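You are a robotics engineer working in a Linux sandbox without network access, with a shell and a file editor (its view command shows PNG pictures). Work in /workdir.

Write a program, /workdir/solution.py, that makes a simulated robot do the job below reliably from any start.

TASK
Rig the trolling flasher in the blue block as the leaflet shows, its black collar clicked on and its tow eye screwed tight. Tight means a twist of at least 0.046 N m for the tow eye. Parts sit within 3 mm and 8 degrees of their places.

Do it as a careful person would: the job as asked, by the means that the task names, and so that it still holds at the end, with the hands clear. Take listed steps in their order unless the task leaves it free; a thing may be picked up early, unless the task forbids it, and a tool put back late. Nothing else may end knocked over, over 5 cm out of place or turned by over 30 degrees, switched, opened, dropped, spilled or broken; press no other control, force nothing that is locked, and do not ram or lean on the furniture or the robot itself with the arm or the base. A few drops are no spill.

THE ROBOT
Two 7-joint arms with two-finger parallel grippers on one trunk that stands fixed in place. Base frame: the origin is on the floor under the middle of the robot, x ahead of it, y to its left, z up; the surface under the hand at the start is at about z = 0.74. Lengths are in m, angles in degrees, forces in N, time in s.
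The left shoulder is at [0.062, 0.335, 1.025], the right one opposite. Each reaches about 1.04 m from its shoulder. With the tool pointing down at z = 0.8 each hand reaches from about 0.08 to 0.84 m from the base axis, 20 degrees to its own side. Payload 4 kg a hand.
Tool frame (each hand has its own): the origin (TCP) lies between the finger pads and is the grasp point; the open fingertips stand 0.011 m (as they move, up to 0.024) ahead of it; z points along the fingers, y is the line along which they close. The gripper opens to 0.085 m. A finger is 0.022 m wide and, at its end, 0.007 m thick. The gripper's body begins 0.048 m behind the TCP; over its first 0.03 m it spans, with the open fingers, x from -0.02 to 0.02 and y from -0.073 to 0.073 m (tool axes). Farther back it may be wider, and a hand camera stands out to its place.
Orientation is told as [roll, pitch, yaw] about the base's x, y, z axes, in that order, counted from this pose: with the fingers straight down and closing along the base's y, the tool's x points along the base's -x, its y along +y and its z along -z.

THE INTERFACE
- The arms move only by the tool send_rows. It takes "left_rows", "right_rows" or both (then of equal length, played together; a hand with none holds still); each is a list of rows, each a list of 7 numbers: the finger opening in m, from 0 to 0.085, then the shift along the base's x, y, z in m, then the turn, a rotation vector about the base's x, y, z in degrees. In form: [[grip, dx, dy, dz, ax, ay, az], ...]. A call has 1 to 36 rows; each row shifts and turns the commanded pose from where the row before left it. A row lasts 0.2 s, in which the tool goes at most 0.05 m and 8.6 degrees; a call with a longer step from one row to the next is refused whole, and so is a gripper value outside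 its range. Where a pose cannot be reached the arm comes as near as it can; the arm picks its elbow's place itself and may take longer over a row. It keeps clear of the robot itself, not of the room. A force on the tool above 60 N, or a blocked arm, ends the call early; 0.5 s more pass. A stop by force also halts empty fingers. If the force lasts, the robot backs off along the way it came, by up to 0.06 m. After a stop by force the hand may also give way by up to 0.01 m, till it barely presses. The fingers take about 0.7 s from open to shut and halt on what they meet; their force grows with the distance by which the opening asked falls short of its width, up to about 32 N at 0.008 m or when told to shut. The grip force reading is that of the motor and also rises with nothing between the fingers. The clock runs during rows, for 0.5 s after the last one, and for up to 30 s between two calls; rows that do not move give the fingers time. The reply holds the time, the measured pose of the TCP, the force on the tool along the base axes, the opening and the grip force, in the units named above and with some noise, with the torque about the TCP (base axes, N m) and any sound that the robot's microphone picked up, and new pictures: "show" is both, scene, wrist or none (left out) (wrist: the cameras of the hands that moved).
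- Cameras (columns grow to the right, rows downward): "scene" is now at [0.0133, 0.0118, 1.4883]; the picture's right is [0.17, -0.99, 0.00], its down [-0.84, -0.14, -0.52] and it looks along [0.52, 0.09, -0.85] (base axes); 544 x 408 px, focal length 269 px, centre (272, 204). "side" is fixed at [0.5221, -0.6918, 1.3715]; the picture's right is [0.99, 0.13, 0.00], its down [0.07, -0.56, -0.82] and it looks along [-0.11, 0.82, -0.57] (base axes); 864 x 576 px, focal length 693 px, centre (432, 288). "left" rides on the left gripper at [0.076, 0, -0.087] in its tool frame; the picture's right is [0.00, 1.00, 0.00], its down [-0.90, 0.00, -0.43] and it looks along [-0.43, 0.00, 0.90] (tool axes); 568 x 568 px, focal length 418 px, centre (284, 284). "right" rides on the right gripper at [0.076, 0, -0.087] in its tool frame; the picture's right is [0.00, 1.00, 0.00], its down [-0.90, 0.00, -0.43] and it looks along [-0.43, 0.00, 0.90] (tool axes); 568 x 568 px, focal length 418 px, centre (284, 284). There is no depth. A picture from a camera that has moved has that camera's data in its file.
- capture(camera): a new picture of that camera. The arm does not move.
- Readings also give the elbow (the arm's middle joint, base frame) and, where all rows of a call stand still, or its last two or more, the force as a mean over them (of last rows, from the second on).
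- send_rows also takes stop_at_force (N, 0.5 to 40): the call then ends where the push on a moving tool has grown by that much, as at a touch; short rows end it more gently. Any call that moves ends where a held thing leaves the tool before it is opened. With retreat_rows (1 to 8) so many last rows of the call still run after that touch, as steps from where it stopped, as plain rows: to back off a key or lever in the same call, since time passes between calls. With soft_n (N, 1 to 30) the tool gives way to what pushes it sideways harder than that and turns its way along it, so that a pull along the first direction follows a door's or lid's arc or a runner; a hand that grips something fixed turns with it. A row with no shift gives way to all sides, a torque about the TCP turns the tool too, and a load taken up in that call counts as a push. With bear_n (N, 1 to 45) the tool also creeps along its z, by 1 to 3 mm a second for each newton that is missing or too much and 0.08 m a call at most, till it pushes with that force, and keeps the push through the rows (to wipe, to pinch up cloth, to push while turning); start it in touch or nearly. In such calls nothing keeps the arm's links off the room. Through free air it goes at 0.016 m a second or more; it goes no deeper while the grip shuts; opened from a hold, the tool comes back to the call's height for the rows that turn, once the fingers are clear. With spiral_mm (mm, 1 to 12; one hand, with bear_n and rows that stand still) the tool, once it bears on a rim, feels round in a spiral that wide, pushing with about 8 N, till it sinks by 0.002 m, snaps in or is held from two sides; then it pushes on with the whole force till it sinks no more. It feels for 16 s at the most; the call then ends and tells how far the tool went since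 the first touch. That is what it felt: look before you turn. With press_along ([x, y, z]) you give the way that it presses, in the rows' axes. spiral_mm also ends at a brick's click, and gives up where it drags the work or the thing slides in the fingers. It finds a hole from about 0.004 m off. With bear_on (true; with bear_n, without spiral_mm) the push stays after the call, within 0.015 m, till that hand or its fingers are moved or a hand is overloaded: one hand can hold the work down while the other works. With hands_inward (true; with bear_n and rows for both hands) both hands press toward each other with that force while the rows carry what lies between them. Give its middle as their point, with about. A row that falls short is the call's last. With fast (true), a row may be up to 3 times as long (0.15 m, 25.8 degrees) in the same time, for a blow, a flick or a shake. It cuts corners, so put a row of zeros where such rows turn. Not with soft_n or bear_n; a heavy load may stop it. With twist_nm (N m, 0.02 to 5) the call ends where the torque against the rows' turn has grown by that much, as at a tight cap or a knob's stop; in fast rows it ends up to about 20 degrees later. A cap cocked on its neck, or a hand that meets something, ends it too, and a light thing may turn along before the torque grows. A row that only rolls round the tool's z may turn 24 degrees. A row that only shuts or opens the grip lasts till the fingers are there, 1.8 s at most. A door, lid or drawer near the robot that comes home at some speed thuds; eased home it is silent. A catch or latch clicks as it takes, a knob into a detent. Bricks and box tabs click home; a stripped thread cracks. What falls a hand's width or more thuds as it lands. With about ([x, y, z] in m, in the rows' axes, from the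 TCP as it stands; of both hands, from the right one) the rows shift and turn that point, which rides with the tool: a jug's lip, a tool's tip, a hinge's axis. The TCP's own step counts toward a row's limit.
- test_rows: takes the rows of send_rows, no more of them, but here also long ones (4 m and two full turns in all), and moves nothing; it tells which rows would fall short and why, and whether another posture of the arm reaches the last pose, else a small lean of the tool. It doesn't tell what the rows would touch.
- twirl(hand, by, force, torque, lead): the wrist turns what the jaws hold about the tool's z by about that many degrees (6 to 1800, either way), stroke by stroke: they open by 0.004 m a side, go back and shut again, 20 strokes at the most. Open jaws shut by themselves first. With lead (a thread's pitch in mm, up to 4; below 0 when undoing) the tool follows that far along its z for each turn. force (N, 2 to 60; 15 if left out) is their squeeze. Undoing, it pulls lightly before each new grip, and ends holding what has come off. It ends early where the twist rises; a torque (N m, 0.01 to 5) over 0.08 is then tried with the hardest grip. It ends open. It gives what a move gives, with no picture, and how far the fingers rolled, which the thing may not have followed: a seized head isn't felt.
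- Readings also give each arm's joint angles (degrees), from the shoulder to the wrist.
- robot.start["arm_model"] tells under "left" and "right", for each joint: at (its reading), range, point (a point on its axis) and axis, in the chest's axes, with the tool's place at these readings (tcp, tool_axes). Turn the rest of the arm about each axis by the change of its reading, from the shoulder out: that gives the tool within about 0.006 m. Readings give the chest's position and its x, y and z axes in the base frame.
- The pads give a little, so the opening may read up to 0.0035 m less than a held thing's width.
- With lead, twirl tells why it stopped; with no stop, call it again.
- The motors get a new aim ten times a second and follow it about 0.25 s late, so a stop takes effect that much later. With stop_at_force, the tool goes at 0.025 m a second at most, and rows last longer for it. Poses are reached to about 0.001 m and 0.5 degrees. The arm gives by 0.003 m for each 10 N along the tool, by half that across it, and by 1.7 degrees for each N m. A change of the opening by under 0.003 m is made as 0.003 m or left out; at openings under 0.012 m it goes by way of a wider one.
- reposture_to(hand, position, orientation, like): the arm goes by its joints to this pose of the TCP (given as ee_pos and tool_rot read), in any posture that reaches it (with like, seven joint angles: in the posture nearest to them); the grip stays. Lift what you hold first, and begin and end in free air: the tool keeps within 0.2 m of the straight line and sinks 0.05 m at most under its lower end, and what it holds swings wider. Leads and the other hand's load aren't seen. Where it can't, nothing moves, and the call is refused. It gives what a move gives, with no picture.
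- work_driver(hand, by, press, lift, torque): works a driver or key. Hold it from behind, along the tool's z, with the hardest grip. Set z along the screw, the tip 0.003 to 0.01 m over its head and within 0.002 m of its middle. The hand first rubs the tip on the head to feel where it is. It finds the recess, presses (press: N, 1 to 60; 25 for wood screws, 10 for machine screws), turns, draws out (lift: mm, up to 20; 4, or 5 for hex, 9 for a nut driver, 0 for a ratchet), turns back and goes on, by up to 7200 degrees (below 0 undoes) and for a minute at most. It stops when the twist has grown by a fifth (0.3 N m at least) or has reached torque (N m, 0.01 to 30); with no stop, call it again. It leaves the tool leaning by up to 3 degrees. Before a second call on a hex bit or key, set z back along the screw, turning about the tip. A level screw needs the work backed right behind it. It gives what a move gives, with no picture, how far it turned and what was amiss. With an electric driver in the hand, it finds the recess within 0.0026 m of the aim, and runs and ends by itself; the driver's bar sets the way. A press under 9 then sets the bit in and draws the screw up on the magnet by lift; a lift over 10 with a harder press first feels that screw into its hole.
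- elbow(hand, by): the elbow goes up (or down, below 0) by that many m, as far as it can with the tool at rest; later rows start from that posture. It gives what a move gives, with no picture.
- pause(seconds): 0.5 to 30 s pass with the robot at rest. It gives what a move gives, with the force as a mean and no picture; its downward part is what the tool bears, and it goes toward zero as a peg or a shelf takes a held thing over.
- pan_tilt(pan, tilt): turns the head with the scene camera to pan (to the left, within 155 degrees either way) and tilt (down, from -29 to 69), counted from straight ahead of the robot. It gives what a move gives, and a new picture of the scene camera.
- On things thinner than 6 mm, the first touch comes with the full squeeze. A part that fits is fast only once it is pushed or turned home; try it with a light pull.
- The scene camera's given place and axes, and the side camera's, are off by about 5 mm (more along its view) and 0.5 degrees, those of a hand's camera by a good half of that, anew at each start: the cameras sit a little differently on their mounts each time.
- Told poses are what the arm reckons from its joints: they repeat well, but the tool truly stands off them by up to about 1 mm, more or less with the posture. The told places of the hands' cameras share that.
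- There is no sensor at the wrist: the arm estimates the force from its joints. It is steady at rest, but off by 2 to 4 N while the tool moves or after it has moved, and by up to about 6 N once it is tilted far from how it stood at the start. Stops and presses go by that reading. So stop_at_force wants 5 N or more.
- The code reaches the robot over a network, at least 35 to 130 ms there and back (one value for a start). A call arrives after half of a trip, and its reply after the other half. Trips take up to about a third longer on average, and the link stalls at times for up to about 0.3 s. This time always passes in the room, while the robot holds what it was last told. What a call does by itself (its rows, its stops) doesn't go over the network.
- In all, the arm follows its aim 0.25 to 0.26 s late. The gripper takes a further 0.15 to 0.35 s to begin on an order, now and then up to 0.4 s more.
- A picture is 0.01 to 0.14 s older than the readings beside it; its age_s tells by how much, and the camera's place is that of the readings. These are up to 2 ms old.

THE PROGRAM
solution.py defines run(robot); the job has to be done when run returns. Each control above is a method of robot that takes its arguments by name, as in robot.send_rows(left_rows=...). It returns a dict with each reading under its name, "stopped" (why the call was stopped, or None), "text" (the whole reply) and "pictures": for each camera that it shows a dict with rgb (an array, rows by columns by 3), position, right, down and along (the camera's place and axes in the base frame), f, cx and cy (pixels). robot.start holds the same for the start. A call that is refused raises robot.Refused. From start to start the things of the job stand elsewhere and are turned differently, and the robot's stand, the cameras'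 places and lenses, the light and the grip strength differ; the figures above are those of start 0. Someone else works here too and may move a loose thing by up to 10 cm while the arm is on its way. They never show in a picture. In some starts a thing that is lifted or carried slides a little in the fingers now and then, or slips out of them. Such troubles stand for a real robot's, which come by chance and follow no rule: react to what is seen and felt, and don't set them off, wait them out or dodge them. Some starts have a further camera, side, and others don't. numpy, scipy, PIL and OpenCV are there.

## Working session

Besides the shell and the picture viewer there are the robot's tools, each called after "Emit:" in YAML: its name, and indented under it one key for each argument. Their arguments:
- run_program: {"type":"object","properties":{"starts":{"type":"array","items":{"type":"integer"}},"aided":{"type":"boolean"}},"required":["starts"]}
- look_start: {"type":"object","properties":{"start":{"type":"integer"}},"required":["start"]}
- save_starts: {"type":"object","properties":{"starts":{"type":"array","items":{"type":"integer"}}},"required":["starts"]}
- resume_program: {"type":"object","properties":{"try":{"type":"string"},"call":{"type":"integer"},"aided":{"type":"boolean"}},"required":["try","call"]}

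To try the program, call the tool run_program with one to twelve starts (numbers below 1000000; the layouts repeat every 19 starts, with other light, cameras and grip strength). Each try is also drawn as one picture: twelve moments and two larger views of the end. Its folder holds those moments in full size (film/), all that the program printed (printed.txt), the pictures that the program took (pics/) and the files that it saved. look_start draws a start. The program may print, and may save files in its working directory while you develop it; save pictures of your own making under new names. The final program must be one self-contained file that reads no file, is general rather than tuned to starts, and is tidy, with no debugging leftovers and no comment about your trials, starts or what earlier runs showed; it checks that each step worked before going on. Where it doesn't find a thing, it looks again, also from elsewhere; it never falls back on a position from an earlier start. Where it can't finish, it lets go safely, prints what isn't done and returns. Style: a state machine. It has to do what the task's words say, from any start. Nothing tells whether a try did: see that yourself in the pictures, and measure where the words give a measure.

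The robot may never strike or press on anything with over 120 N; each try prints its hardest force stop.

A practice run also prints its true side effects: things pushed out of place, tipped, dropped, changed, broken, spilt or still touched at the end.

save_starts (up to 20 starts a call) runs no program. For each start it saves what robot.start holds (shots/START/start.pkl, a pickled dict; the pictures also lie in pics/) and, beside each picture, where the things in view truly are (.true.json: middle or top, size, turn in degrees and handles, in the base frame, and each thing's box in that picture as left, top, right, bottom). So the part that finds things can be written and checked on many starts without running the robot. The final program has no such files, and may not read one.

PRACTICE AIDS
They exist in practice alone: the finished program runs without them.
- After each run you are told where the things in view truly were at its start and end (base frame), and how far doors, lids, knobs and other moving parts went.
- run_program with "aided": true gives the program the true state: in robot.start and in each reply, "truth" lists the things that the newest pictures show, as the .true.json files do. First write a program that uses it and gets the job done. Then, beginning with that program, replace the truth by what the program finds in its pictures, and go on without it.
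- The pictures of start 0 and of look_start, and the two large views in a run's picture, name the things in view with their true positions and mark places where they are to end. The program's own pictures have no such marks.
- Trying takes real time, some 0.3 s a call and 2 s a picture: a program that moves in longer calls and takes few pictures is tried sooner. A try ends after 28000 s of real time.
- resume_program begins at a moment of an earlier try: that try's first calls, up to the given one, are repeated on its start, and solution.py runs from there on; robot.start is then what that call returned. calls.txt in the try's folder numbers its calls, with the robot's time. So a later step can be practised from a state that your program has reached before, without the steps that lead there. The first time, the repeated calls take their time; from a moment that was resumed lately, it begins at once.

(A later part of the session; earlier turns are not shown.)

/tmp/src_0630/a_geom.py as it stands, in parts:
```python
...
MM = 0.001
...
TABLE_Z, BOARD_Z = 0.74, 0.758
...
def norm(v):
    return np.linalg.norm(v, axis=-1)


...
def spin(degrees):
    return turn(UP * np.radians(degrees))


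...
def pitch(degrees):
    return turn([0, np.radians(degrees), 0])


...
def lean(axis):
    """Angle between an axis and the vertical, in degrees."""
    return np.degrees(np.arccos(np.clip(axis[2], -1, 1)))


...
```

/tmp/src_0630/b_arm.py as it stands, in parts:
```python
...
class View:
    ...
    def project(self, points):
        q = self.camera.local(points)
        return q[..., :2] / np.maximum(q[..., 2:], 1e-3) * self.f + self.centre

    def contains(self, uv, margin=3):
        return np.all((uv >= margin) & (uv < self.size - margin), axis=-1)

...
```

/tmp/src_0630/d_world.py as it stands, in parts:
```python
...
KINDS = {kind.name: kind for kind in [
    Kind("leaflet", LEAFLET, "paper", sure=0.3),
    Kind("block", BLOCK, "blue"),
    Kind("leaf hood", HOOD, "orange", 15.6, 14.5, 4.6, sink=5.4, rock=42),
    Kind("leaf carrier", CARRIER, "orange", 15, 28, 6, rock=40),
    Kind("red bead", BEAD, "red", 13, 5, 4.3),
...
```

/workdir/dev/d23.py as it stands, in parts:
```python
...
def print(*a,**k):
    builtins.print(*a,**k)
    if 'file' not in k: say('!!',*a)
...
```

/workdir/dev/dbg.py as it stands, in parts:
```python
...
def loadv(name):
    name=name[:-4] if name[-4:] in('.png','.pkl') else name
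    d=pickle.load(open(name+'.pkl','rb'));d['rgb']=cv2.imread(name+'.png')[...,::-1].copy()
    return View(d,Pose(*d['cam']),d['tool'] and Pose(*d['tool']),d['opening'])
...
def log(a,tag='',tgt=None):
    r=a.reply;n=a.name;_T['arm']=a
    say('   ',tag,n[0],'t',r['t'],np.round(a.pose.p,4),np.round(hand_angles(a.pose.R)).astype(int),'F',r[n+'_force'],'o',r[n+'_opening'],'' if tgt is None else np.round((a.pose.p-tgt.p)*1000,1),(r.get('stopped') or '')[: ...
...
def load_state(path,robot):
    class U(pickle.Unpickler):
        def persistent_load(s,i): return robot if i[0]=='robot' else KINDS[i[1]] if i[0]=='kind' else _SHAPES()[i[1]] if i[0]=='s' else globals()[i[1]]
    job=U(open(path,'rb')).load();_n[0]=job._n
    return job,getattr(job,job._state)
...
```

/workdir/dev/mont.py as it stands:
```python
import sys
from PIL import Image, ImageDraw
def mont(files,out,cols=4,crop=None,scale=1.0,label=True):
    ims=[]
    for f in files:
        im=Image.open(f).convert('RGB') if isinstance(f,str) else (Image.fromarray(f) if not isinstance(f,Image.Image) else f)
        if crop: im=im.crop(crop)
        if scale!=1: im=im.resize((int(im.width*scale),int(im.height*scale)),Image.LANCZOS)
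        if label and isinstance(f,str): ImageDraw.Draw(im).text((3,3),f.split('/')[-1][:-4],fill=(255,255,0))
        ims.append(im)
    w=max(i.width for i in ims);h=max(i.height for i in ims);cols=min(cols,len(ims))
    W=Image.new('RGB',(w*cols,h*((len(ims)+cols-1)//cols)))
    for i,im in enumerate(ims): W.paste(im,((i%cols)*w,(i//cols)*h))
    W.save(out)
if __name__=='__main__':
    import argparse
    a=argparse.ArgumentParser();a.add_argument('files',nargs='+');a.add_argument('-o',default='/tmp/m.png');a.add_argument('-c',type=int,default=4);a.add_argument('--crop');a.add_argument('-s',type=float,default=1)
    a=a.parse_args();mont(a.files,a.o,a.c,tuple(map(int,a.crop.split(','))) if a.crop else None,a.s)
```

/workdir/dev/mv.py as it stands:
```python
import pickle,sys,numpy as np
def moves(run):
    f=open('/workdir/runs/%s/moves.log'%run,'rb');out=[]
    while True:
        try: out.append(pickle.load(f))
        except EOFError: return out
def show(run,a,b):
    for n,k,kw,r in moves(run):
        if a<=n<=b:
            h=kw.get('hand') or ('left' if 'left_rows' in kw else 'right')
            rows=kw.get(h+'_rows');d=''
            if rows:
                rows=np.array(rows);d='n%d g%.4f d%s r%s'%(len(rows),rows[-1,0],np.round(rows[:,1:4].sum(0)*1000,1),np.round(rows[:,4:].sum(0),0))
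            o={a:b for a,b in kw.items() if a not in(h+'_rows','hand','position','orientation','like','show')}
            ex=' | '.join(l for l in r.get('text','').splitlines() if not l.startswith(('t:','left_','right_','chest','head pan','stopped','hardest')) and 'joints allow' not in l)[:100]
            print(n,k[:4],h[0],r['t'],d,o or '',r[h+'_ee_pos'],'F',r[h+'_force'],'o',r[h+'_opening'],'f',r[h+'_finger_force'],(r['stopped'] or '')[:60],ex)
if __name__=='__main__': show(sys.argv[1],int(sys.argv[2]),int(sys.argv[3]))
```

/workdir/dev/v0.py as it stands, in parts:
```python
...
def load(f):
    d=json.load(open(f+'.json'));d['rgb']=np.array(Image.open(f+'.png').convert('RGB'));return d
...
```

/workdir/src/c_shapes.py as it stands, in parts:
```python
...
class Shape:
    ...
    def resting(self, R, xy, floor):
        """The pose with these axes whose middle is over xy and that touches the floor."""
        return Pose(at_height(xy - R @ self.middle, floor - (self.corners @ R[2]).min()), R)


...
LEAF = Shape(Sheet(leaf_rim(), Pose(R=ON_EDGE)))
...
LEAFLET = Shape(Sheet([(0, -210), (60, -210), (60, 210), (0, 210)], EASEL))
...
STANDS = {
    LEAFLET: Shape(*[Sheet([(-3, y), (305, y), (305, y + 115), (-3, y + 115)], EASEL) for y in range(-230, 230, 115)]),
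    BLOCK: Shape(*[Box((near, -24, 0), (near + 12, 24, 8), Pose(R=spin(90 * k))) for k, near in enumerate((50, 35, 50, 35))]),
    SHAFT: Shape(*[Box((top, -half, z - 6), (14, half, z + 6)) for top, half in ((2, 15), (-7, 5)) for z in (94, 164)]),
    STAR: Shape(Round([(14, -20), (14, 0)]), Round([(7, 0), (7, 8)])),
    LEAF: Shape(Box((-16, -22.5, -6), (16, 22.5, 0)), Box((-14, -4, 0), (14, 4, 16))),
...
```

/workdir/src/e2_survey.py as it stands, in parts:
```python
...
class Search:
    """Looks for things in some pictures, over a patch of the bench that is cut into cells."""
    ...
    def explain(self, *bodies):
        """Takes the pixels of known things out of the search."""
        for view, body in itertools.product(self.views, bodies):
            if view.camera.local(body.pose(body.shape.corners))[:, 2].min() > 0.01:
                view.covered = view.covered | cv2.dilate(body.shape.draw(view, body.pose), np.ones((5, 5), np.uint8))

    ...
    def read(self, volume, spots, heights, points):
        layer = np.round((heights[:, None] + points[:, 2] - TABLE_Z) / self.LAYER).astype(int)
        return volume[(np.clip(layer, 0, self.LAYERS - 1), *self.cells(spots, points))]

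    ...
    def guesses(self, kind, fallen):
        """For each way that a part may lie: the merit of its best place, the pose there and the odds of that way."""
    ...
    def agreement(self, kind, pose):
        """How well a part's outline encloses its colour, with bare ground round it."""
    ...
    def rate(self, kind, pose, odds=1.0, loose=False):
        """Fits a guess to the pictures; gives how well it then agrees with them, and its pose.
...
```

View /tmp/m.png

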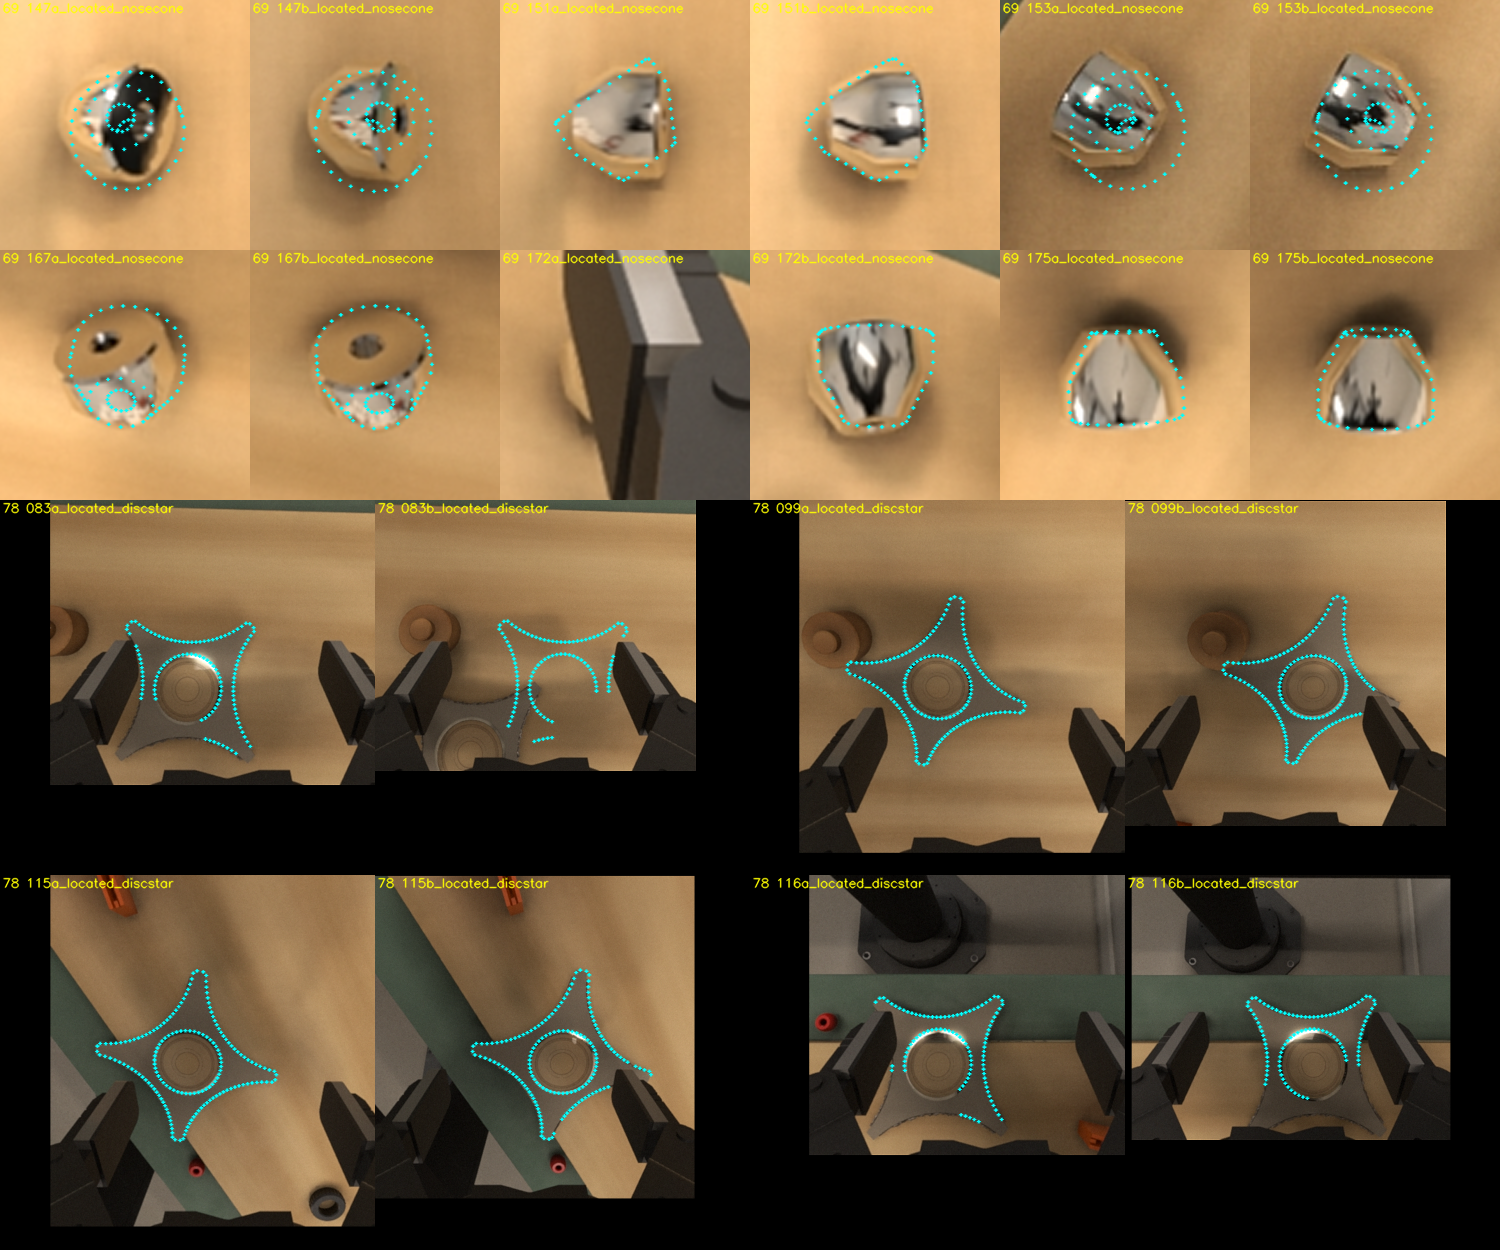

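```bash
cd /workdir; python3 - <<'E'
import glob,re,collections
C=collections.Counter();N=collections.Counter();runs=0;per=[]
for d in sorted(glob.glob('runs/02[0-3]_start*')+glob.glob('runs/019_start*')):
    try: L=open(d+'/log.txt',errors='ignore').read().splitlines()
    except: continue
    runs+=1;part=None;tshut=None;n=0;s=0;ev=[]
    for i,l in enumerate(L):
        m=re.match(r'== ck \d+ (\w+) \d+ (.*) t ([\d.]+)',l)
        if m: part=m.group(2);st=m.group(1)
        if l.strip().startswith('shut'):
            N[part]+=1;n+=1;tshut=float(l.split()[3])
        m=re.search(r'the (.*) slipped from',l)
        if m:
            C[m.group(1)]+=1
            t=next((float(x.split()[-1]) for x in L[i:i+4] if x.startswith('== ck')),0)
            ev.append('%s/%s/%.0fs'%(m.group(1),st,t-tshut))
    print(d[5:],n,' '.join(ev)) if ev else None
print(runs);print({k:(C[k],N[k]) for k in N})
E
```

```text
019_start19 10 keel weight/thread/4s core tube/thread/6s
019_start20 6 disc star/thread/10s
019_start22 17 red bead/thread/4s
019_start25 25 keel weight/thread/16s
019_start27 14 green bead/thread/4s leaf/slot_leaf/6s
019_start28 22 leaf/slot_leaf/3s
019_start30 14 disc star/take/1s
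020_start32 13 keel weight/set_down/12s leaf/take/1s
020_start37 8 tow eye/set_down/31s
022_start67 20 leaf/take/1s
023_start69 27 green bead/thread/3s nose cone/thread/4s
023_start71 18 star bush/set_down/5s leaf/slot_leaf/4s
023_start72 16 keel weight/thread/6s
023_start76 28 leaf carrier/thread/5s core tube/thread/6s leaf/put_back/5s leaf/put_back/5s leaf/put_back/6s
023_start78 7 keel weight/thread/4s
56
{'shaft': (0, 61), 'keel weight': (5, 56), 'green bead': (2, 82), 'star bush': (1, 53), 'disc star': (2, 57), 'collar': (0, 46), 'red bead': (1, 66), 'leaf carrier': (1, 37), 'core tube': (2, 41), 'leaf': (8, 174), 'leaf hood': (0, 27), 'nose cone': (1, 28), 'tow eye': (1, 66)}
```

```bash
cd /workdir; python3 dev/mv.py 023_start76 466 472 | cut -c1-220; python3 dev/mv.py 023_start76 629 636 | cut -c1-220;  ls runs/023_start76/pics | grep png | awk -F_ '$1>=462 && $1<=470 || $1>=560 && $1<=565|| $1>=626 && $1<=640' | tr '\n' ' '; grep -n "def fingertip" -A8 src/*.py; grep -n "def hand_boxes" -A22 src/*.py;  grep -a -i "pinch\|edge" runs/021_start44/log.txt | head
```

```text
466 send r 1160.3 n6 g0.0406 d[-0.2  0.3 -0.2] r[-0. -0.  0.]  [0.3152, -0.0601, 0.7927] F [-0.1, 0.9, 0.6] o 0.0411 f 0.0  
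467 send r 1162.1 n6 g0.0406 d[  0.    0.  -15.7] r[0. 0. 0.] {'stop_at_force': 10} [0.3151, -0.0603, 0.777] F [-0.7, 0.5, 0.5] o 0.0411 f 0.0  
468 send r 1163.7 n3 g0.0000 d[0. 0. 0.] r[0. 0. 0.]  [0.3151, -0.0603, 0.777] F [-0.8, 0.5, 0.8] o 0.0273 f 27.1  
469 send r 1165.5 n6 g0.0000 d[ 0.  0. 45.] r[0. 0. 0.]  [0.3152, -0.0603, 0.8223] F [0.1, 0.3, -1.3] o 0.0273 f 28.1  
470 repo r 1167.3   [0.3147, -0.0603, 0.9002] F [1.4, 0.2, -1.4] o 0.0273 f 27.8  
471 repo r 1168.6   [0.3169, -0.0746, 0.8876] F [0.7, -0.1, 0.0] o 0.0 f 16.2 stopped (right hand): the held thing left the tool; the comm heard: thud
629 send r 1583.6 n6 g0.0413 d[  0.    0.  -15.8] r[0. 0. 0.] {'stop_at_force': 10} [0.364, -0.3432, 0.7727] F [1.5, 0.1, -0.1] o 0.0408 f 0.1  
630 send r 1585.2 n3 g0.0000 d[0. 0. 0.] r[0. 0. 0.]  [0.3641, -0.3433, 0.7729] F [1.6, 0.0, 0.3] o 0.0281 f 27.8  
631 send r 1587.0 n6 g0.0000 d[ 0.  0. 45.] r[0. 0. 0.]  [0.3637, -0.3441, 0.8182] F [-0.7, -0.3, -1.3] o 0.0281 f 28.2  
632 repo r 1592.3   [0.4747, -0.2513, 0.8407] F [-1.6, -1.0, -1.0] o 0.0281 f 27.9  
633 repo r 1597.4   [0.5593, -0.1367, 0.8834] F [-2.5, -1.7, -1.7] o 0.0281 f 27.4  
634 send r 1598.2 n1 g0.0000 d[  0.   0. -10.] r[0. 0. 0.]  [0.5594, -0.137, 0.873] F [-2.2, -0.7, -0.7] o 0.0281 f 27.2  
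635 send r 1599.2 n2 g0.0000 d[0. 0. 0.] r[0. 0. 0.]  [0.5592, -0.1369, 0.8731] F [-2.1, -0.6, -0.7] o 0.0281 f 27.5  
636 send r 1601.0 n6 g0.0000 d[  0.2  -0.2 -19.5] r[0. 0. 0.]  [0.5595, -0.1369, 0.8534] F [-2.3, 0.4, -0.3] o 0.0281 f 28.1  
463_left.png 465_left.png 468_right.png 470_right.png 564_right.png 565_right.png 628_left.png 630_left.png 632_left.png 635_right.png 637_right.png 639_right.png src/b_arm.py:102:def fingertip(opening):
src/b_arm.py-103-    """How far the fingertips stand ahead of the TCP."""
src/b_arm.py-104-    return np.sqrt(57.15 ** 2 - (opening / MM / 2 - 5.3) ** 2) * MM - 32.9 * MM
src/b_arm.py-105-
src/b_arm.py-106-
src/b_arm.py-107-def pad_edges():
src/b_arm.py-108-    """Edges of the open pads in the tool frame, with the way to their brighter side."""
src/b_arm.py-109-    face, tip = 42.6, 10.4
src/b_arm.py-110-    lines = [((11, face + 1.35, -25), (11, face + 1.35, 5), 14, (0, 1, 0)),
--
src/g_job.py:452:    def fingertips_on(self, moves, opening):
src/g_job.py-453-        """Arms and paths of the hand with which the fingertips can lead the part through moves, the best first."""
src/g_job.py-454-        part, options = self.part, []
src/g_job.py-455-        cloud, boxes = self.bench.cloud(part), hand_boxes(opening)
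src/g_job.py-456-        top = at_height(part.middle, part.cloud[norm((part.cloud - part.middle)[:, :2]) < 0.022, 2].max())
src/g_job.py-457-        sides = azimuth(part.pose.axis) + np.array([90, -90]) if part.shape is LEAF else range(0, 360, 15)
src/g_job.py-458-        for az, tilt in itertools.product(sides, (0, 25, -25, 38, -38, 50, 62)):
src/g_job.py-459-            start = pinching(top, hand(az, tilt), np.array([-np.sign(tilt) * PAD_HALF, 0, fingertip(opening)]))
src/g_job.py-460-            path = [move @ start for move in moves]
src/c_shapes.py:230:def hand_boxes(opening):
src/c_shapes.py-231-    """The hand as boxes in the tool frame: pads, fingers, links, body, camera and wrist."""
src/c_shapes.py-232-    face, tip = opening / 2 / MM, fingertip(opening) / MM
src/c_shapes.py-233-    sided = [((-11, face, tip - 37.5), (11, face + 6.5, tip)),
src/c_shapes.py-234-             ((-8, face + 6, tip - 22), (8, face + 13, tip - 2)),
src/c_shapes.py-235-             ((-14, face + 1, tip - 50), (14, face + 20, tip - 22)),
src/c_shapes.py-236-             ((-20, min(face, 8), -62), (20, face / 2 + 46, tip - 47))]
src/c_shapes.py-237-    boxes = sided + [((a[0], -b[1], a[2]), (b[0], -a[1], b[2])) for a, b in sided]
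src/c_shapes.py-238-    boxes += [((-20, -73, -105), (20, 73, -52)), ((-38, -42, -150), (38, 42, -100)), ((-56, -20, -123), (-34, 20, -84)),
src/c_shapes.py-239-              ((60, -18, -118), (99, 18, -83)), ((30, -48, -172), (84, 48, -135)), ((-46, -46, -260), (46, 46, -150)),
src/c_shapes.py-240-              ((-75, -75, -385), (75, 75, -260))]
src/c_shapes.py-241-    return np.array(boxes) * MM
src/c_shapes.py-242-
src/c_shapes.py-243-
src/c_shapes.py-244-def finger_mask(view):
src/c_shapes.py-245-    """The pixels of a hand's picture that its own fingers cover."""
src/c_shapes.py-246-    mask = np.zeros(view.size[::-1], np.uint8)
src/c_shapes.py-247-    for low, high in hand_boxes(view.opening)[:9]:
src/c_shapes.py-248-        fill(mask, cv2.convexHull(view.project(view.tool(Box(low / MM, high / MM).corners)).astype(np.float32)))
src/c_shapes.py-249-    return cv2.dilate(mask, np.ones((5, 5), np.uint8))
src/c_shapes.py-250-
src/c_shapes.py-251-
src/c_shapes.py-252-# ---------------------------------------------------------------- fitting shapes to pictures
```

```bash
cd /workdir; grep -a "^ *\(46[0-9]\|47[0-2]\) " runs/023_start76/calls.txt | cut -c1-110 | head -14; P=runs/023_start76/pics; ls $P | grep png | awk -F_ '$1>=455 && $1<=640' | tr '\n' ' '; ls -d runs/02[01]*/ | tr '\n' ' '; grep -al "flat\|pinch" runs/02[01]*/log.txt | head -3
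```

```text
460 1145.0 s reposture_to
461 1146.8 s send_rows
462 1148.2 s send_rows
463 1155.0 s send_rows
464 1156.8 s send_rows
465 1158.5 s send_rows
466 1160.3 s send_rows
467 1162.1 s send_rows
468 1163.7 s send_rows
469 1165.5 s send_rows
470 1167.3 s reposture_to
471 1168.6 s reposture_to
472 1169.7 s pause
461_left.png 463_left.png 465_left.png 468_right.png 470_right.png 473_right.png 475_right.png 477_right.png 478_right.png 490_right.png 491_right.png 494_right.png 495_right.png 514_right.png 515_right.png 522_right.png 529_left.png 531_left.png 533_left.png 535_left.png 539_right.png 541_right.png 543_right.png 545_right.png 547_right.png 548_right.png 564_right.png 565_right.png 570_right.png 577_left.png 579_left.png 581_left.png 583_left.png 587_right.png 589_right.png 591_right.png 593_right.png 595_right.png 597_right.png 598_right.png 610_right.png 611_right.png 620_right.png 628_left.png 630_left.png 632_left.png 635_right.png 637_right.png 639_right.png runs/020_start31/ runs/020_start32/ runs/020_start33/ runs/020_start34/ runs/020_start35/ runs/020_start36/ runs/020_start37/ runs/020_start38/ runs/020_start39/ runs/020_start40/ runs/020_start41/ runs/020_start42/ runs/021_start43/ runs/021_start44/ runs/021_start46/ runs/021_start48/ runs/021_start49/ runs/021_start51/ runs/021_start53/ runs/021_start56/ runs/021_start43/log.txt
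runs/021_start44/log.txt
runs/021_start46/log.txt
```

```bash
cd /workdir; P=runs/023_start76/pics; python3 dev/mont.py $P/{490,491,494,495,514,515,522,570,635,637,639,620}_right.png -s 0.6 -c 4; python3 -c "
import json
for n in (490,491,494,495,514,515,522,570,635,637,639,620):
    d=json.load(open('$P/%d_right.json'%n));print(n,d.get('position'),d.get('t'))"; grep -a -i -B1 -A3 "edge\|pinch" runs/021_start44/log.txt | head -20; grep -a "shut\|lift" runs/021_start44/log.txt | tail -8 | cut -c1-150
```

```text
490 [0.574, -0.083, 0.9843] None
491 [0.598, -0.0419, 0.9635] None
494 [0.5922, -0.0996, 0.9232] None
495 [0.6126, -0.0655, 0.9029] None
514 [0.224, -0.0315, 0.8915] None
515 [0.2234, -0.0796, 0.8713] None
522 [0.2206, -0.0579, 0.8891] None
570 [0.2203, -0.078, 0.8888] None
635 [0.4326, 0.062, 1.1635] None
637 [0.5651, -0.0753, 1.1635] None
639 [0.433, -0.212, 1.1637] None
620 [0.2228, -0.0821, 0.8882] None
    shut r t 181.3 [ 0.5137 -0.1607  0.7839] [-15  52] F [1.3, -1.6, 3.3] o 0.0105 [ 0.2 -0.1  0. ]  
    shut l t 218.7 [ 0.3465 -0.2491  0.7821] [-120   52] F [-0.9, 1.1, 0.4] o 0.019 [0.2 0.  0.2]  
    shut l t 248.8 [ 0.2669 -0.2655  0.7863] [-111   44] F [-1.1, 0.9, 0.4] o 0.0156 [-0.2  0.1  0.4]  
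    shut l t 283.5 [0.4901 0.2573 0.7909] [-90  52] F [0.6, 0.7, 0.5] o 0.0609 [ 0.1 -0.1 -0.2]  
    shut l t 304.5 [0.3989 0.0342 0.7875] [-90 -32] F [0.9, 0.0, 0.7] o 0.0041 [-0.   0.3 -0.4]  
    lifted r t 367.3 [ 0.364  -0.0012  0.7939] [-61   0] F [0.9, -0.5, -1.0] o 0.0 [ 0.  -0.2 13.1] stopped in row 4 (right hand): the held  
    lifted r t 402.9 [ 0.3903 -0.2303  0.7939] [161  40] F [0.2, 0.8, -1.1] o 0.0 [ 0.4 -0.3 11.3] stopped in row 3 (right hand): the held  
    lifted r t 425.6 [ 0.4539 -0.3303  0.7901] [22  0] F [-0.7, 0.3, -0.7] o 0.0 [-0.1 -0.3  9.3] stopped in row 4 (right hand): the held  
```

View /tmp/m.png

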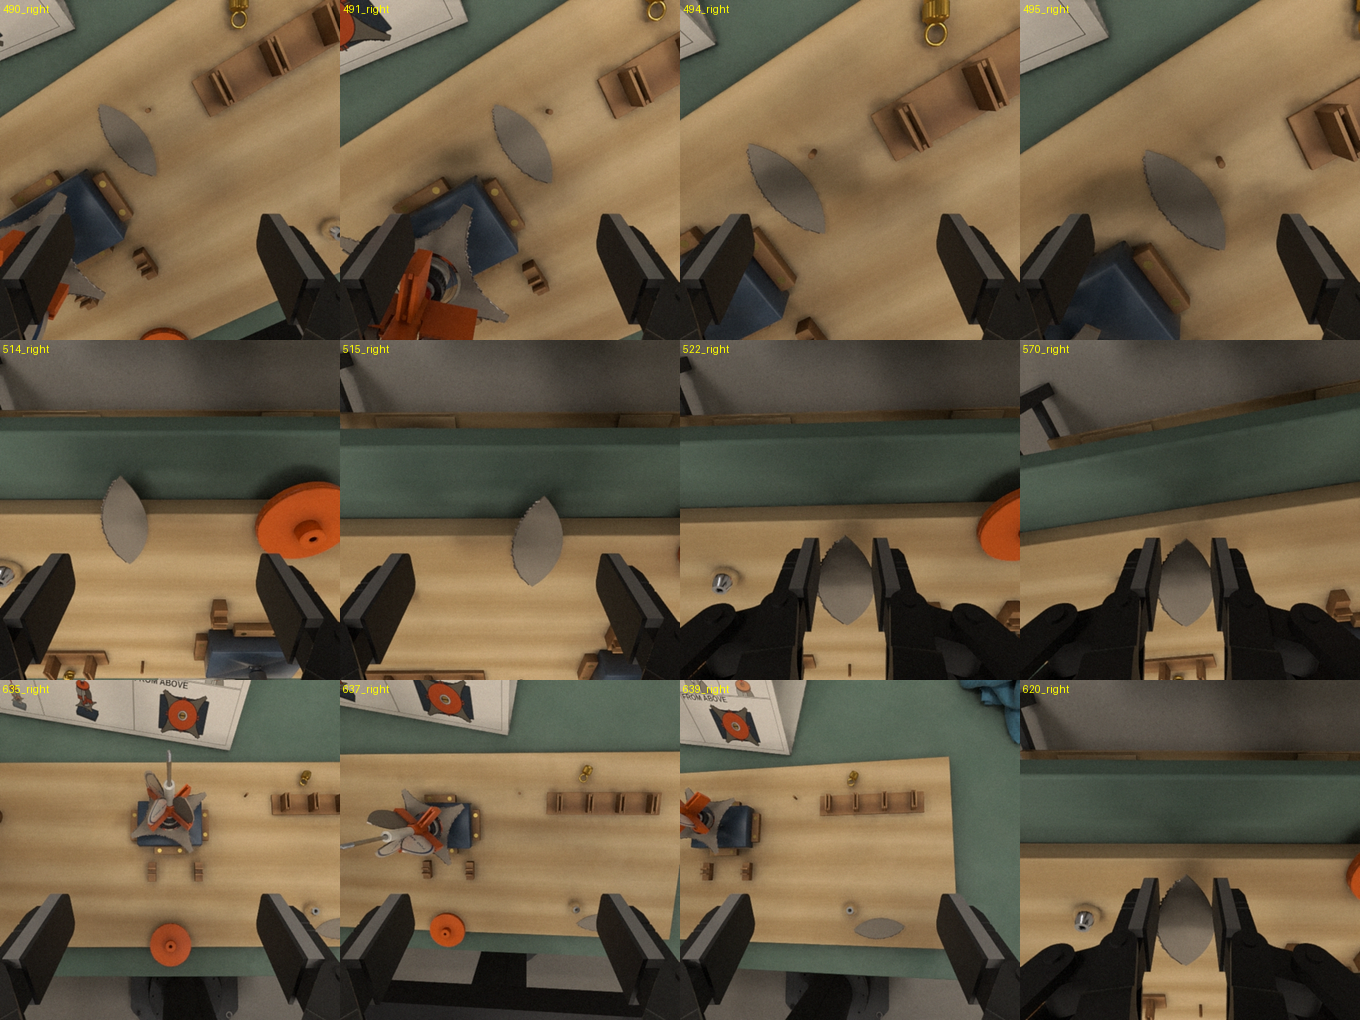

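```bash
cd /workdir; cat dev/env.py | head -40; cat dev/tflat.py; sed -n 150,229p src/c_shapes.py; sed -n 252,333p src/c_shapes.py
```

```text
import sys,glob
sys.path.insert(0,'/workdir/dev')
for _f in sorted(glob.glob('/workdir/src/*.py')): exec(compile(open(_f).read(),_f,'exec'))
exec(open('/workdir/dev/dbg.py').read())
from mont import mont
def section(v,c,half=22,z0=-3,z1=25,s=14,normal=None):
    """picture on the upright plane through c that faces the camera; c=(x,y,zbase)"""
    c=np.array(c,float);d=unit((c-v.camera.p)*[1,1,0]) if normal is None else normal;e=np.cross(d,UP)
    X,Z=np.meshgrid(np.arange(-half*s,half*s+1)/s,np.arange(z1*s,z0*s-1,-1)/s)
    im=cv2.remap(v.rgb,*v.project(c+X[...,None]*MM*e+Z[...,None]*MM*UP).astype(np.float32).transpose(2,0,1),cv2.INTER_CUBIC)
    im=(255*(im/255.)**0.75).astype(np.uint8).copy()
    for x in range(-half//5*5+5,half+1,5):
        for z in range(0,z1+1,5): cv2.circle(im,(int((x+half)*s),int((z1-z)*s)),1,(0,255,255) if x and z else (255,0,255),-1)
    return im
def plan_view(v,c,half=22,s=10):
    c=np.array(c,float);X,Y=np.meshgrid(np.arange(-half*s,half*s+1)/s,np.arange(half*s,-half*s-1,-1)/s)
    im=cv2.remap(v.rgb,*v.project(c+np.dstack([X,Y,0*X])*MM).astype(np.float32).transpose(2,0,1),cv2.INTER_CUBIC)
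    im=(255*(im/255.)**0.75).astype(np.uint8).copy()
    for x in range(-half//5*5+5,half+1,5):
        for z in range(-half//5*5+5,half+1,5): cv2.circle(im,(int((x+half)*s),int((half-z)*s)),1,(0,255,255) if x and z else (255,0,255),-1)
    return im
def overlay(v,shape,pose,half=None,s=3,more=()):
    c=v.project(pose(shape.middle));half=half or int(shape.radius*v.f/v.camera.local(pose(shape.middle))[2]*1.25)+6
    s=s if s>20 else s*2*half;k=s/(2*half)
    M=np.array([[k,0,(half-c[0])*k],[0,k,(half-c[1])*k]]);im=cv2.warpAffine(v.rgb,M,(int(s),int(s)),flags=cv2.INTER_CUBIC)
    for sh,po in ((shape,pose),*more):
        for u in seen_edges(sh,po,v)[1]: cv2.circle(im,tuple(np.round((M@np.r_[u,1])*16).astype(int)),20,(0,255,255),-1,cv2.LINE_AA,4)
    return im
def survey_data(N):
    d=glob.glob('/workdir/runs/01[78]_start%d'%N)[0];p,R,T,names=pickle.load(open(d+'/survey.pkl','rb'))
    return Pose(p,R),[loadv(d+'/s%d'%i) for i in range(len(names))],names,T,loadv(d+'/scene')
NAMES={'green rig bead':'green bead','red rig bead':'red bead','rotor leaf':'leaf','flasher shaft':'shaft','star collar':'collar'}
def true_things(T):
    out=[];seen=[]
    for t in T:
        k=KINDS[NAMES.get(t['name'],t['name'])];R=spin(t['yaw'])
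        if any(n==k.name and norm(np.array(c)-t['centre'])<.005 for n,c in seen): continue
        seen.append((k.name,t['centre']))
        if k.name=='shaft': R=np.array([[0,0,1],[-1,0,0],[0,-1,0.]]).T
        th=Thing(k,Pose(np.array(t['centre'])-R@k.shape.middle,R));th.tilt=t['tilt'];out.append(th)
"""survey of dropped things (run 021)"""
exec(open('/workdir/dev/env.py').read())
import time
class R: pass
Trial=Rigger
NAMES={'green rig bead':'green bead','red rig bead':'red bead','rotor leaf':'leaf','flasher shaft':'shaft','star collar':'collar'}
for N in sys.argv[1:]:
    d='/workdir/runs/021_start'+N;T,n=pickle.load(open(d+'/after.pkl','rb'));V=[loadv(d+'/s%d'%i) for i in range(n)]
    job,_=load_state(sorted(glob.glob(d+'/ck_*.st'))[1],R());t0=time.time();ims=[]
    for t in job.bench.loose: t.fallen=False
    job.misleading=[]
    def note(tag,th,prior,q,views):
        if th is None: print('none');return
        k=th.kind.name;tr=[t for t in T if NAMES.get(t['name'],t['name'])==k];e=''
        if tr: t=min(tr,key=lambda t:norm(t['centre']-th.middle));e='%s tilt %d yaw %d'%(np.round((th.middle-t['centre'])/MM,1),t['tilt'],t['yaw'])
        if tag=='survey':
            print('%-13s q %.2f'%(k,q),np.round(th.middle,3),'lean %.0f az %.0f ny %.0f'%(lean(th.pose.axis),azimuth(th.pose.axis),lean(th.pose.R[:,1])),e,'%.0fs'%(time.time()-t0),flush=True)
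        elif q>.3 and (not tr or norm(th.middle-t['centre'])>.003): print('   kept',k,'%.2f'%q,e)
    print('==',N,job.find_things(V))
    job.robot=Counted.__new__(Counted);_P(open('/workdir/dev/drop%s.st'%N,'wb')).dump(job.bench)
            found.append((piece.place(points), tangents @ piece.place.R.T))
        points, tangents = stack(found)
        sight = unit(eye - points)
        line = points[:, None] + self.SIGHT_STEPS[:, None] * sight[:, None]
        hidden = np.any([piece.holds(piece.place.local(line)).any(1) for piece in self.pieces], axis=0)
        keep = ~hidden & (abs((sight * tangents).sum(1)) < 0.995)
        return points[keep], tangents[keep]

    def draw(self, view, pose, mask=None, corner=(0, 0)):
        mask = np.zeros(view.size[::-1], np.uint8) if mask is None else mask
        for piece in self.pieces:
            frame = pose @ piece.place
            piece.draw(mask, lambda points: (view.project(frame(points)) - corner).astype(np.float32))
        return mask

    def raised(self, height):
        """Its pieces, moved up along its axis."""
        pieces = [copy.copy(piece) for piece in self.pieces]
        for piece in pieces:
            piece.place = piece.place.shifted(UP * height)
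        return pieces

    def resting(self, R, xy, floor):
        """The pose with these axes whose middle is over xy and that touches the floor."""
        return Pose(at_height(xy - R @ self.middle, floor - (self.corners @ R[2]).min()), R)


def star_half_width(out):
    return 90 - np.sqrt(60.1 ** 2 - out ** 2)


def leaf_half_width(out):
    return np.sqrt(59.4 ** 2 - out ** 2) - 43.9


def star_rim():
    out = np.linspace(-39.3, 39.3, 15)
    return np.concatenate([np.c_[star_half_width(out), out] @ spin(angle)[:2, :2].T for angle in (0, 90, 180, 270)])


def leaf_rim():
    z = np.linspace(0, 80, 17)
    half = leaf_half_width(z - 40)
    return np.r_[np.c_[half, z], np.c_[-half, z][-2:0:-1]]


ON_EDGE = turn([np.pi / 2, 0, 0])
BORE = 2.35
BEAD = Shape(Round([(4.4, 0), (5.9, 1.5), (6.5, 3.8), (6.5, 6.2), (5.9, 8.5), (4.4, 10)], BORE))
KEEL = Shape(Round([(7, 0), (9, 2.2), (9, 13.8), (7, 16)], BORE), face=Shape(Round([(9, 13.8), (7, 16)], BORE, crease=40)))
BUSH = Shape(Round([(12.5, 0), (13, 0.5), (13, 7.2), (12.2, 8)], BORE, (0.7, 0)),
             Round([(7.2, 8), (7.2, 17), (6.3, 18)], BORE, (0, 0.7)))
COLLAR = Shape(Round([(12.4, 0), (13, 0.6), (13, 6.9), (12.4, 7.5)], 7.5, (0.5, 0.5)))
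CARRIER = Shape(Round([(7.5, 0), (7.5, 33.3), (6.8, 34)], BORE),
                *[Box((7, -3.35, 0), (35.5, 3.35, 21), Pose(R=spin(angle))) for angle in (0, 90, 180, 270)],
                *[Sheet([(11.5, -1.7), (33, -1.7), (33, 1.7), (11.5, 1.7)], Pose(UP * 21 * MM, spin(angle))) for angle in (0, 90, 180, 270)])
TUBE = Shape(Round([(5, 0), (5.5, 0.5), (5.5, 50.3), (5, 50.8)], BORE))
HOOD = Shape(Round([(31, 0), (31, 8.3), (30.3, 9)], BORE, (0.7, 0)), Round([(7.8, 9), (7.8, 18.3), (7.1, 19)], BORE, (0, 0.7)))
CONE = Shape(Round([(9.5, 0), (10, 0.5), (10, 6), (5.5, 15)], BORE), face=Shape(Round([(5.5, 13), (5.5, 15)], BORE)))
EYE = Shape(Round([(6, 0), (6.4, 2.5), (6.4, 9.5), (3.5, 11.8)]),
            Round([(5.7, -1), (6.4, -0.4), (6.4, 0.4), (5.7, 1)], 4.4, (0, 0), Pose([0, 0, 17 * MM], ON_EDGE)))
STAR = Shape(Sheet(star_rim(), Pose(UP * 0.8 * MM), bore=22))
LEAF = Shape(Sheet(leaf_rim(), Pose(R=ON_EDGE)))
TAB = Shape(Box((-5.7, -2, 0), (5.7, 2, 22)), Round([(5, 22), (5, 25)]))
SHAFT = Shape(*TAB.pieces, Rod(25, 223))
BLOCK = Shape(Box((-50, -35, 0), (50, 35, 22)))
EASEL = Pose(R=pitch(-68))
LEAFLET = Shape(Sheet([(0, -210), (60, -210), (60, 210), (0, 210)], EASEL))
BOARD = Shape(Box((-150, -380, -18), (150, 380, 0)))

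# What belongs to a thing and stays when it is taken, in that thing's frame.
STANDS = {
    LEAFLET: Shape(*[Sheet([(-3, y), (305, y), (305, y + 115), (-3, y + 115)], EASEL) for y in range(-230, 230, 115)]),
    BLOCK: Shape(*[Box((near, -24, 0), (near + 12, 24, 8), Pose(R=spin(90 * k))) for k, near in enumerate((50, 35, 50, 35))]),
    SHAFT: Shape(*[Box((top, -half, z - 6), (14, half, z + 6)) for top, half in ((2, 15), (-7, 5)) for z in (94, 164)]),
    STAR: Shape(Round([(14, -20), (14, 0)]), Round([(7, 0), (7, 8)])),
    LEAF: Shape(Box((-16, -22.5, -6), (16, 22.5, 0)), Box((-14, -4, 0), (14, 4, 16))),
    TUBE: Shape(Round([(2.2, 0), (2.2, 12)]))}


# ---------------------------------------------------------------- fitting shapes to pictures

def seen_edges(shape, pose, view):
    points, tangents = shape.edges(pose.local(view.camera.p))
    uv, normals = view.outline(pose(points), tangents @ pose.R.T)
    keep = view.contains(uv, 6)
    if view.bench:
        keep &= (pose(points)[:, 2] > BOARD_Z - 3 * MM) | (view.bench.inset(view.hit(uv, BOARD_Z)) < -0.5 * MM)
    pixel = np.round(uv[keep]).astype(int)
    keep[keep] = view.covered[pixel[:, 1], pixel[:, 0]] == 0
    return points[keep], uv[keep], normals[keep]


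def fit(shape, pose, views, shift, tilt, reaches=(6, 4, 3, 2, 2), prior=None, pivot=None):
    """Fits a shape's edges to pictures; shift (m) and tilt (degrees) say how far it may be off the prior.

    Gives the pose and the share of its edges that were found.
    """
    prior = prior or pose
    pivot = shape.middle if pivot is None else pivot
    sigma = np.r_[np.broadcast_to(shift, 3), np.radians(np.broadcast_to(tilt, 3))]
    base = Pose(prior(pivot), prior.R)
    x = np.r_[pose(pivot) - base.p, rotvec(pose.R @ prior.R.T)]
    share = 0.0

    def placed(x):
        return base.nudged(x) @ Pose(-pivot)

    for reach in reaches:
        marks = []
        for view in views:
            points, uv, normals = seen_edges(shape, placed(x), view)
            if len(points) > 3:
                offset, strength = view.nearest_edges(uv, normals, reach)
                marks.append((view, points, uv + normals * offset[:, None], normals, strength))
        if not marks:
            return pose, 0.0

        def misses(x):
            now = placed(x)
            return np.concatenate([((view.project(now(points)) - target) * normals).sum(1)
                                   for view, points, target, normals, _ in marks])

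        strength = np.concatenate([mark[4] for mark in marks])
        for _ in range(2):
            weight = np.clip(strength / 0.04, 0, 1) / np.sqrt(1 + (3 * misses(x) / reach) ** 2) / 1.2
            x = refine(lambda x: misses(x) * weight, x, sigma, 1)
        share = np.mean(np.clip(strength / 0.025, 0, 1) * np.exp(-0.5 * (misses(x) / 0.9) ** 2))
    return placed(x), share


def best_move(shape, pose, views, moves, pivot=None):
    """Tries a grid spanned by two small moves (shift and turn), and gives the pose with the most contrast at its edges."""
    pivot = shape.middle if pivot is None else pivot

    def moved(u):
        return Pose(pose(pivot), pose.R).nudged(np.asarray(u) @ moves) @ Pose(-pivot)

    seen = []
    for view in views:
        points, uv, normals = seen_edges(shape, pose, view)
        if len(points) > 5:
            flow = np.stack([view.project(moved(u)(points)) - view.project(moved(-u)(points)) for u in np.eye(2)], 1) / 2
            seen.append((view, uv, normals, flow))
    if not seen:
        return pose
    count = int(np.clip(max(norm(flow).max() for *_, flow in seen), 3, 45))
    grid = np.mgrid[-count:count + 1, -count:count + 1].reshape(2, -1).T / count
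    grid = grid[norm(grid) <= 1]
    merit = 0
    for view, uv, normals, flow in seen:
        spots = uv[:, None] + grid @ flow
        g = norm(sample(view.img, spots + normals[:, None]) - sample(view.img, spots - normals[:, None]))
        merit = merit + np.sqrt(np.minimum(g, 0.15)).mean(0)
    return moved(grid[(merit * (1 - 0.08 * norm(grid) ** 2)).argmax()])


def shifts(*ways):
    return np.c_[ways, np.zeros((len(ways), 3))]


LEVEL = np.eye(3)[:2]
```

```bash
cd /workdir; cat > /tmp/k.py <<'E'
exec(open('/workdir/dev/env.py').read())
class R:
    Refused=Exception
import time
d='runs/023_start72/'
V=[loadv(f) for f in sorted(glob.glob(d+'v126?_survey*.png'))]
cks=sorted(glob.glob(d+'ck_*.st'));ck=[c for c in cks if int(c[-7:-3])<396][-3]
job,st=load_state(ck,R());b=job.bench;print(ck,st.__name__,[t.kind.name for t in b.loose])
b.loose=[t for t in b.loose if not(t.shape is LEAF and t.fallen)]
se=Search(b,V,b.board([0.06,0,0]),np.array([.3,.56]),2*MM)
se.explain(*b.rig,*b.loose,*[x for x in b.fixtures if x.shape in (LEAFLET,STANDS[LEAFLET])])
k=KINDS['leaf'];m=np.array([0.626,-0.203,0.773])
for roll in range(0,180,15):
    P=LEAF.resting(spin(2)@pitch(90)@spin(roll),m,BOARD_Z);q,p=se.rate(k,P,loose=True);print(roll,round(q,2),p(LEAF.middle),lean(p.R[:,1]).round(),round(se.agreement(k,p),2))
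g=se.guesses(k,True)
for i,(mm,pose,o) in enumerate(g):
    if i<6 or norm(pose(LEAF.middle)-m)<.02: print(i,round(mm,3),pose(LEAF.middle),lean(pose.axis).round(),lean(pose.R[:,1]).round(),o,round(se.rate(k,pose,o)[0],2))
ims=[]
for v,mp in zip(se.views,se.maps):
    u=v.project(m)
    if v.contains(u):
        for a in (v.rgb,(mp['grey']*255).astype(np.uint8),(v.covered>0).astype(np.uint8)*255):
            im=cv2.resize(cv2.getRectSubPix(a,(110,110),tuple(map(float,u))),(165,165),interpolation=cv2.INTER_NEAREST)
            ims.append(im if im.ndim==3 else np.dstack([im]*3))
mont(ims,'/tmp/m.png',9)
E
python3 /tmp/k.py
```

```text
runs/023_start72/ck_0367.st survey ['leaf hood', 'red bead', 'green bead', 'leaf', 'tow eye', 'nose cone']
0 0.48 [ 0.6259 -0.2039  0.7744] 89.0 0.26
15 0.48 [ 0.6259 -0.2039  0.7744] 89.0 0.26
30 0.31 [ 0.6283 -0.2026  0.7709] 65.0 0.22
45 0.27 [ 0.6272 -0.2038  0.7668] 54.0 0.18
60 0.23 [ 0.6282 -0.2015  0.7662] 32.0 0.14
75 0.21 [ 0.6262 -0.2025  0.7627] 21.0 0.12
90 0.2 [ 0.6289 -0.2017  0.7577] 16.0 0.11
105 0.2 [ 0.6286 -0.2017  0.7646] 20.0 0.12
120 0.23 [ 0.6294 -0.2034  0.7659] 42.0 0.12
135 0.23 [ 0.6296 -0.2035  0.7663] 42.0 0.12
150 0.25 [ 0.6281 -0.2037  0.7678] 66.0 0.13
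165 0.48 [ 0.6259 -0.2039  0.7743] 91.0 0.26
0 0.631 [ 0.3183 -0.1666  0.74  ] 90.0 0.0 1 0.43
1 0.629 [ 0.7983 -0.0548  0.74  ] 90.0 0.0 1 0.04
2 0.625 [ 0.8003 -0.0556  0.74  ] 90.0 0.0 1 0.03
3 0.675 [ 0.3283 -0.1473  0.7629] 55.0 35.0 0.9 0.42
4 0.671 [ 0.7996 -0.0456  0.7629] 55.0 35.0 0.9 0.05
5 0.666 [ 0.3293 -0.1556  0.7629] 55.0 35.0 0.9 0.31
```

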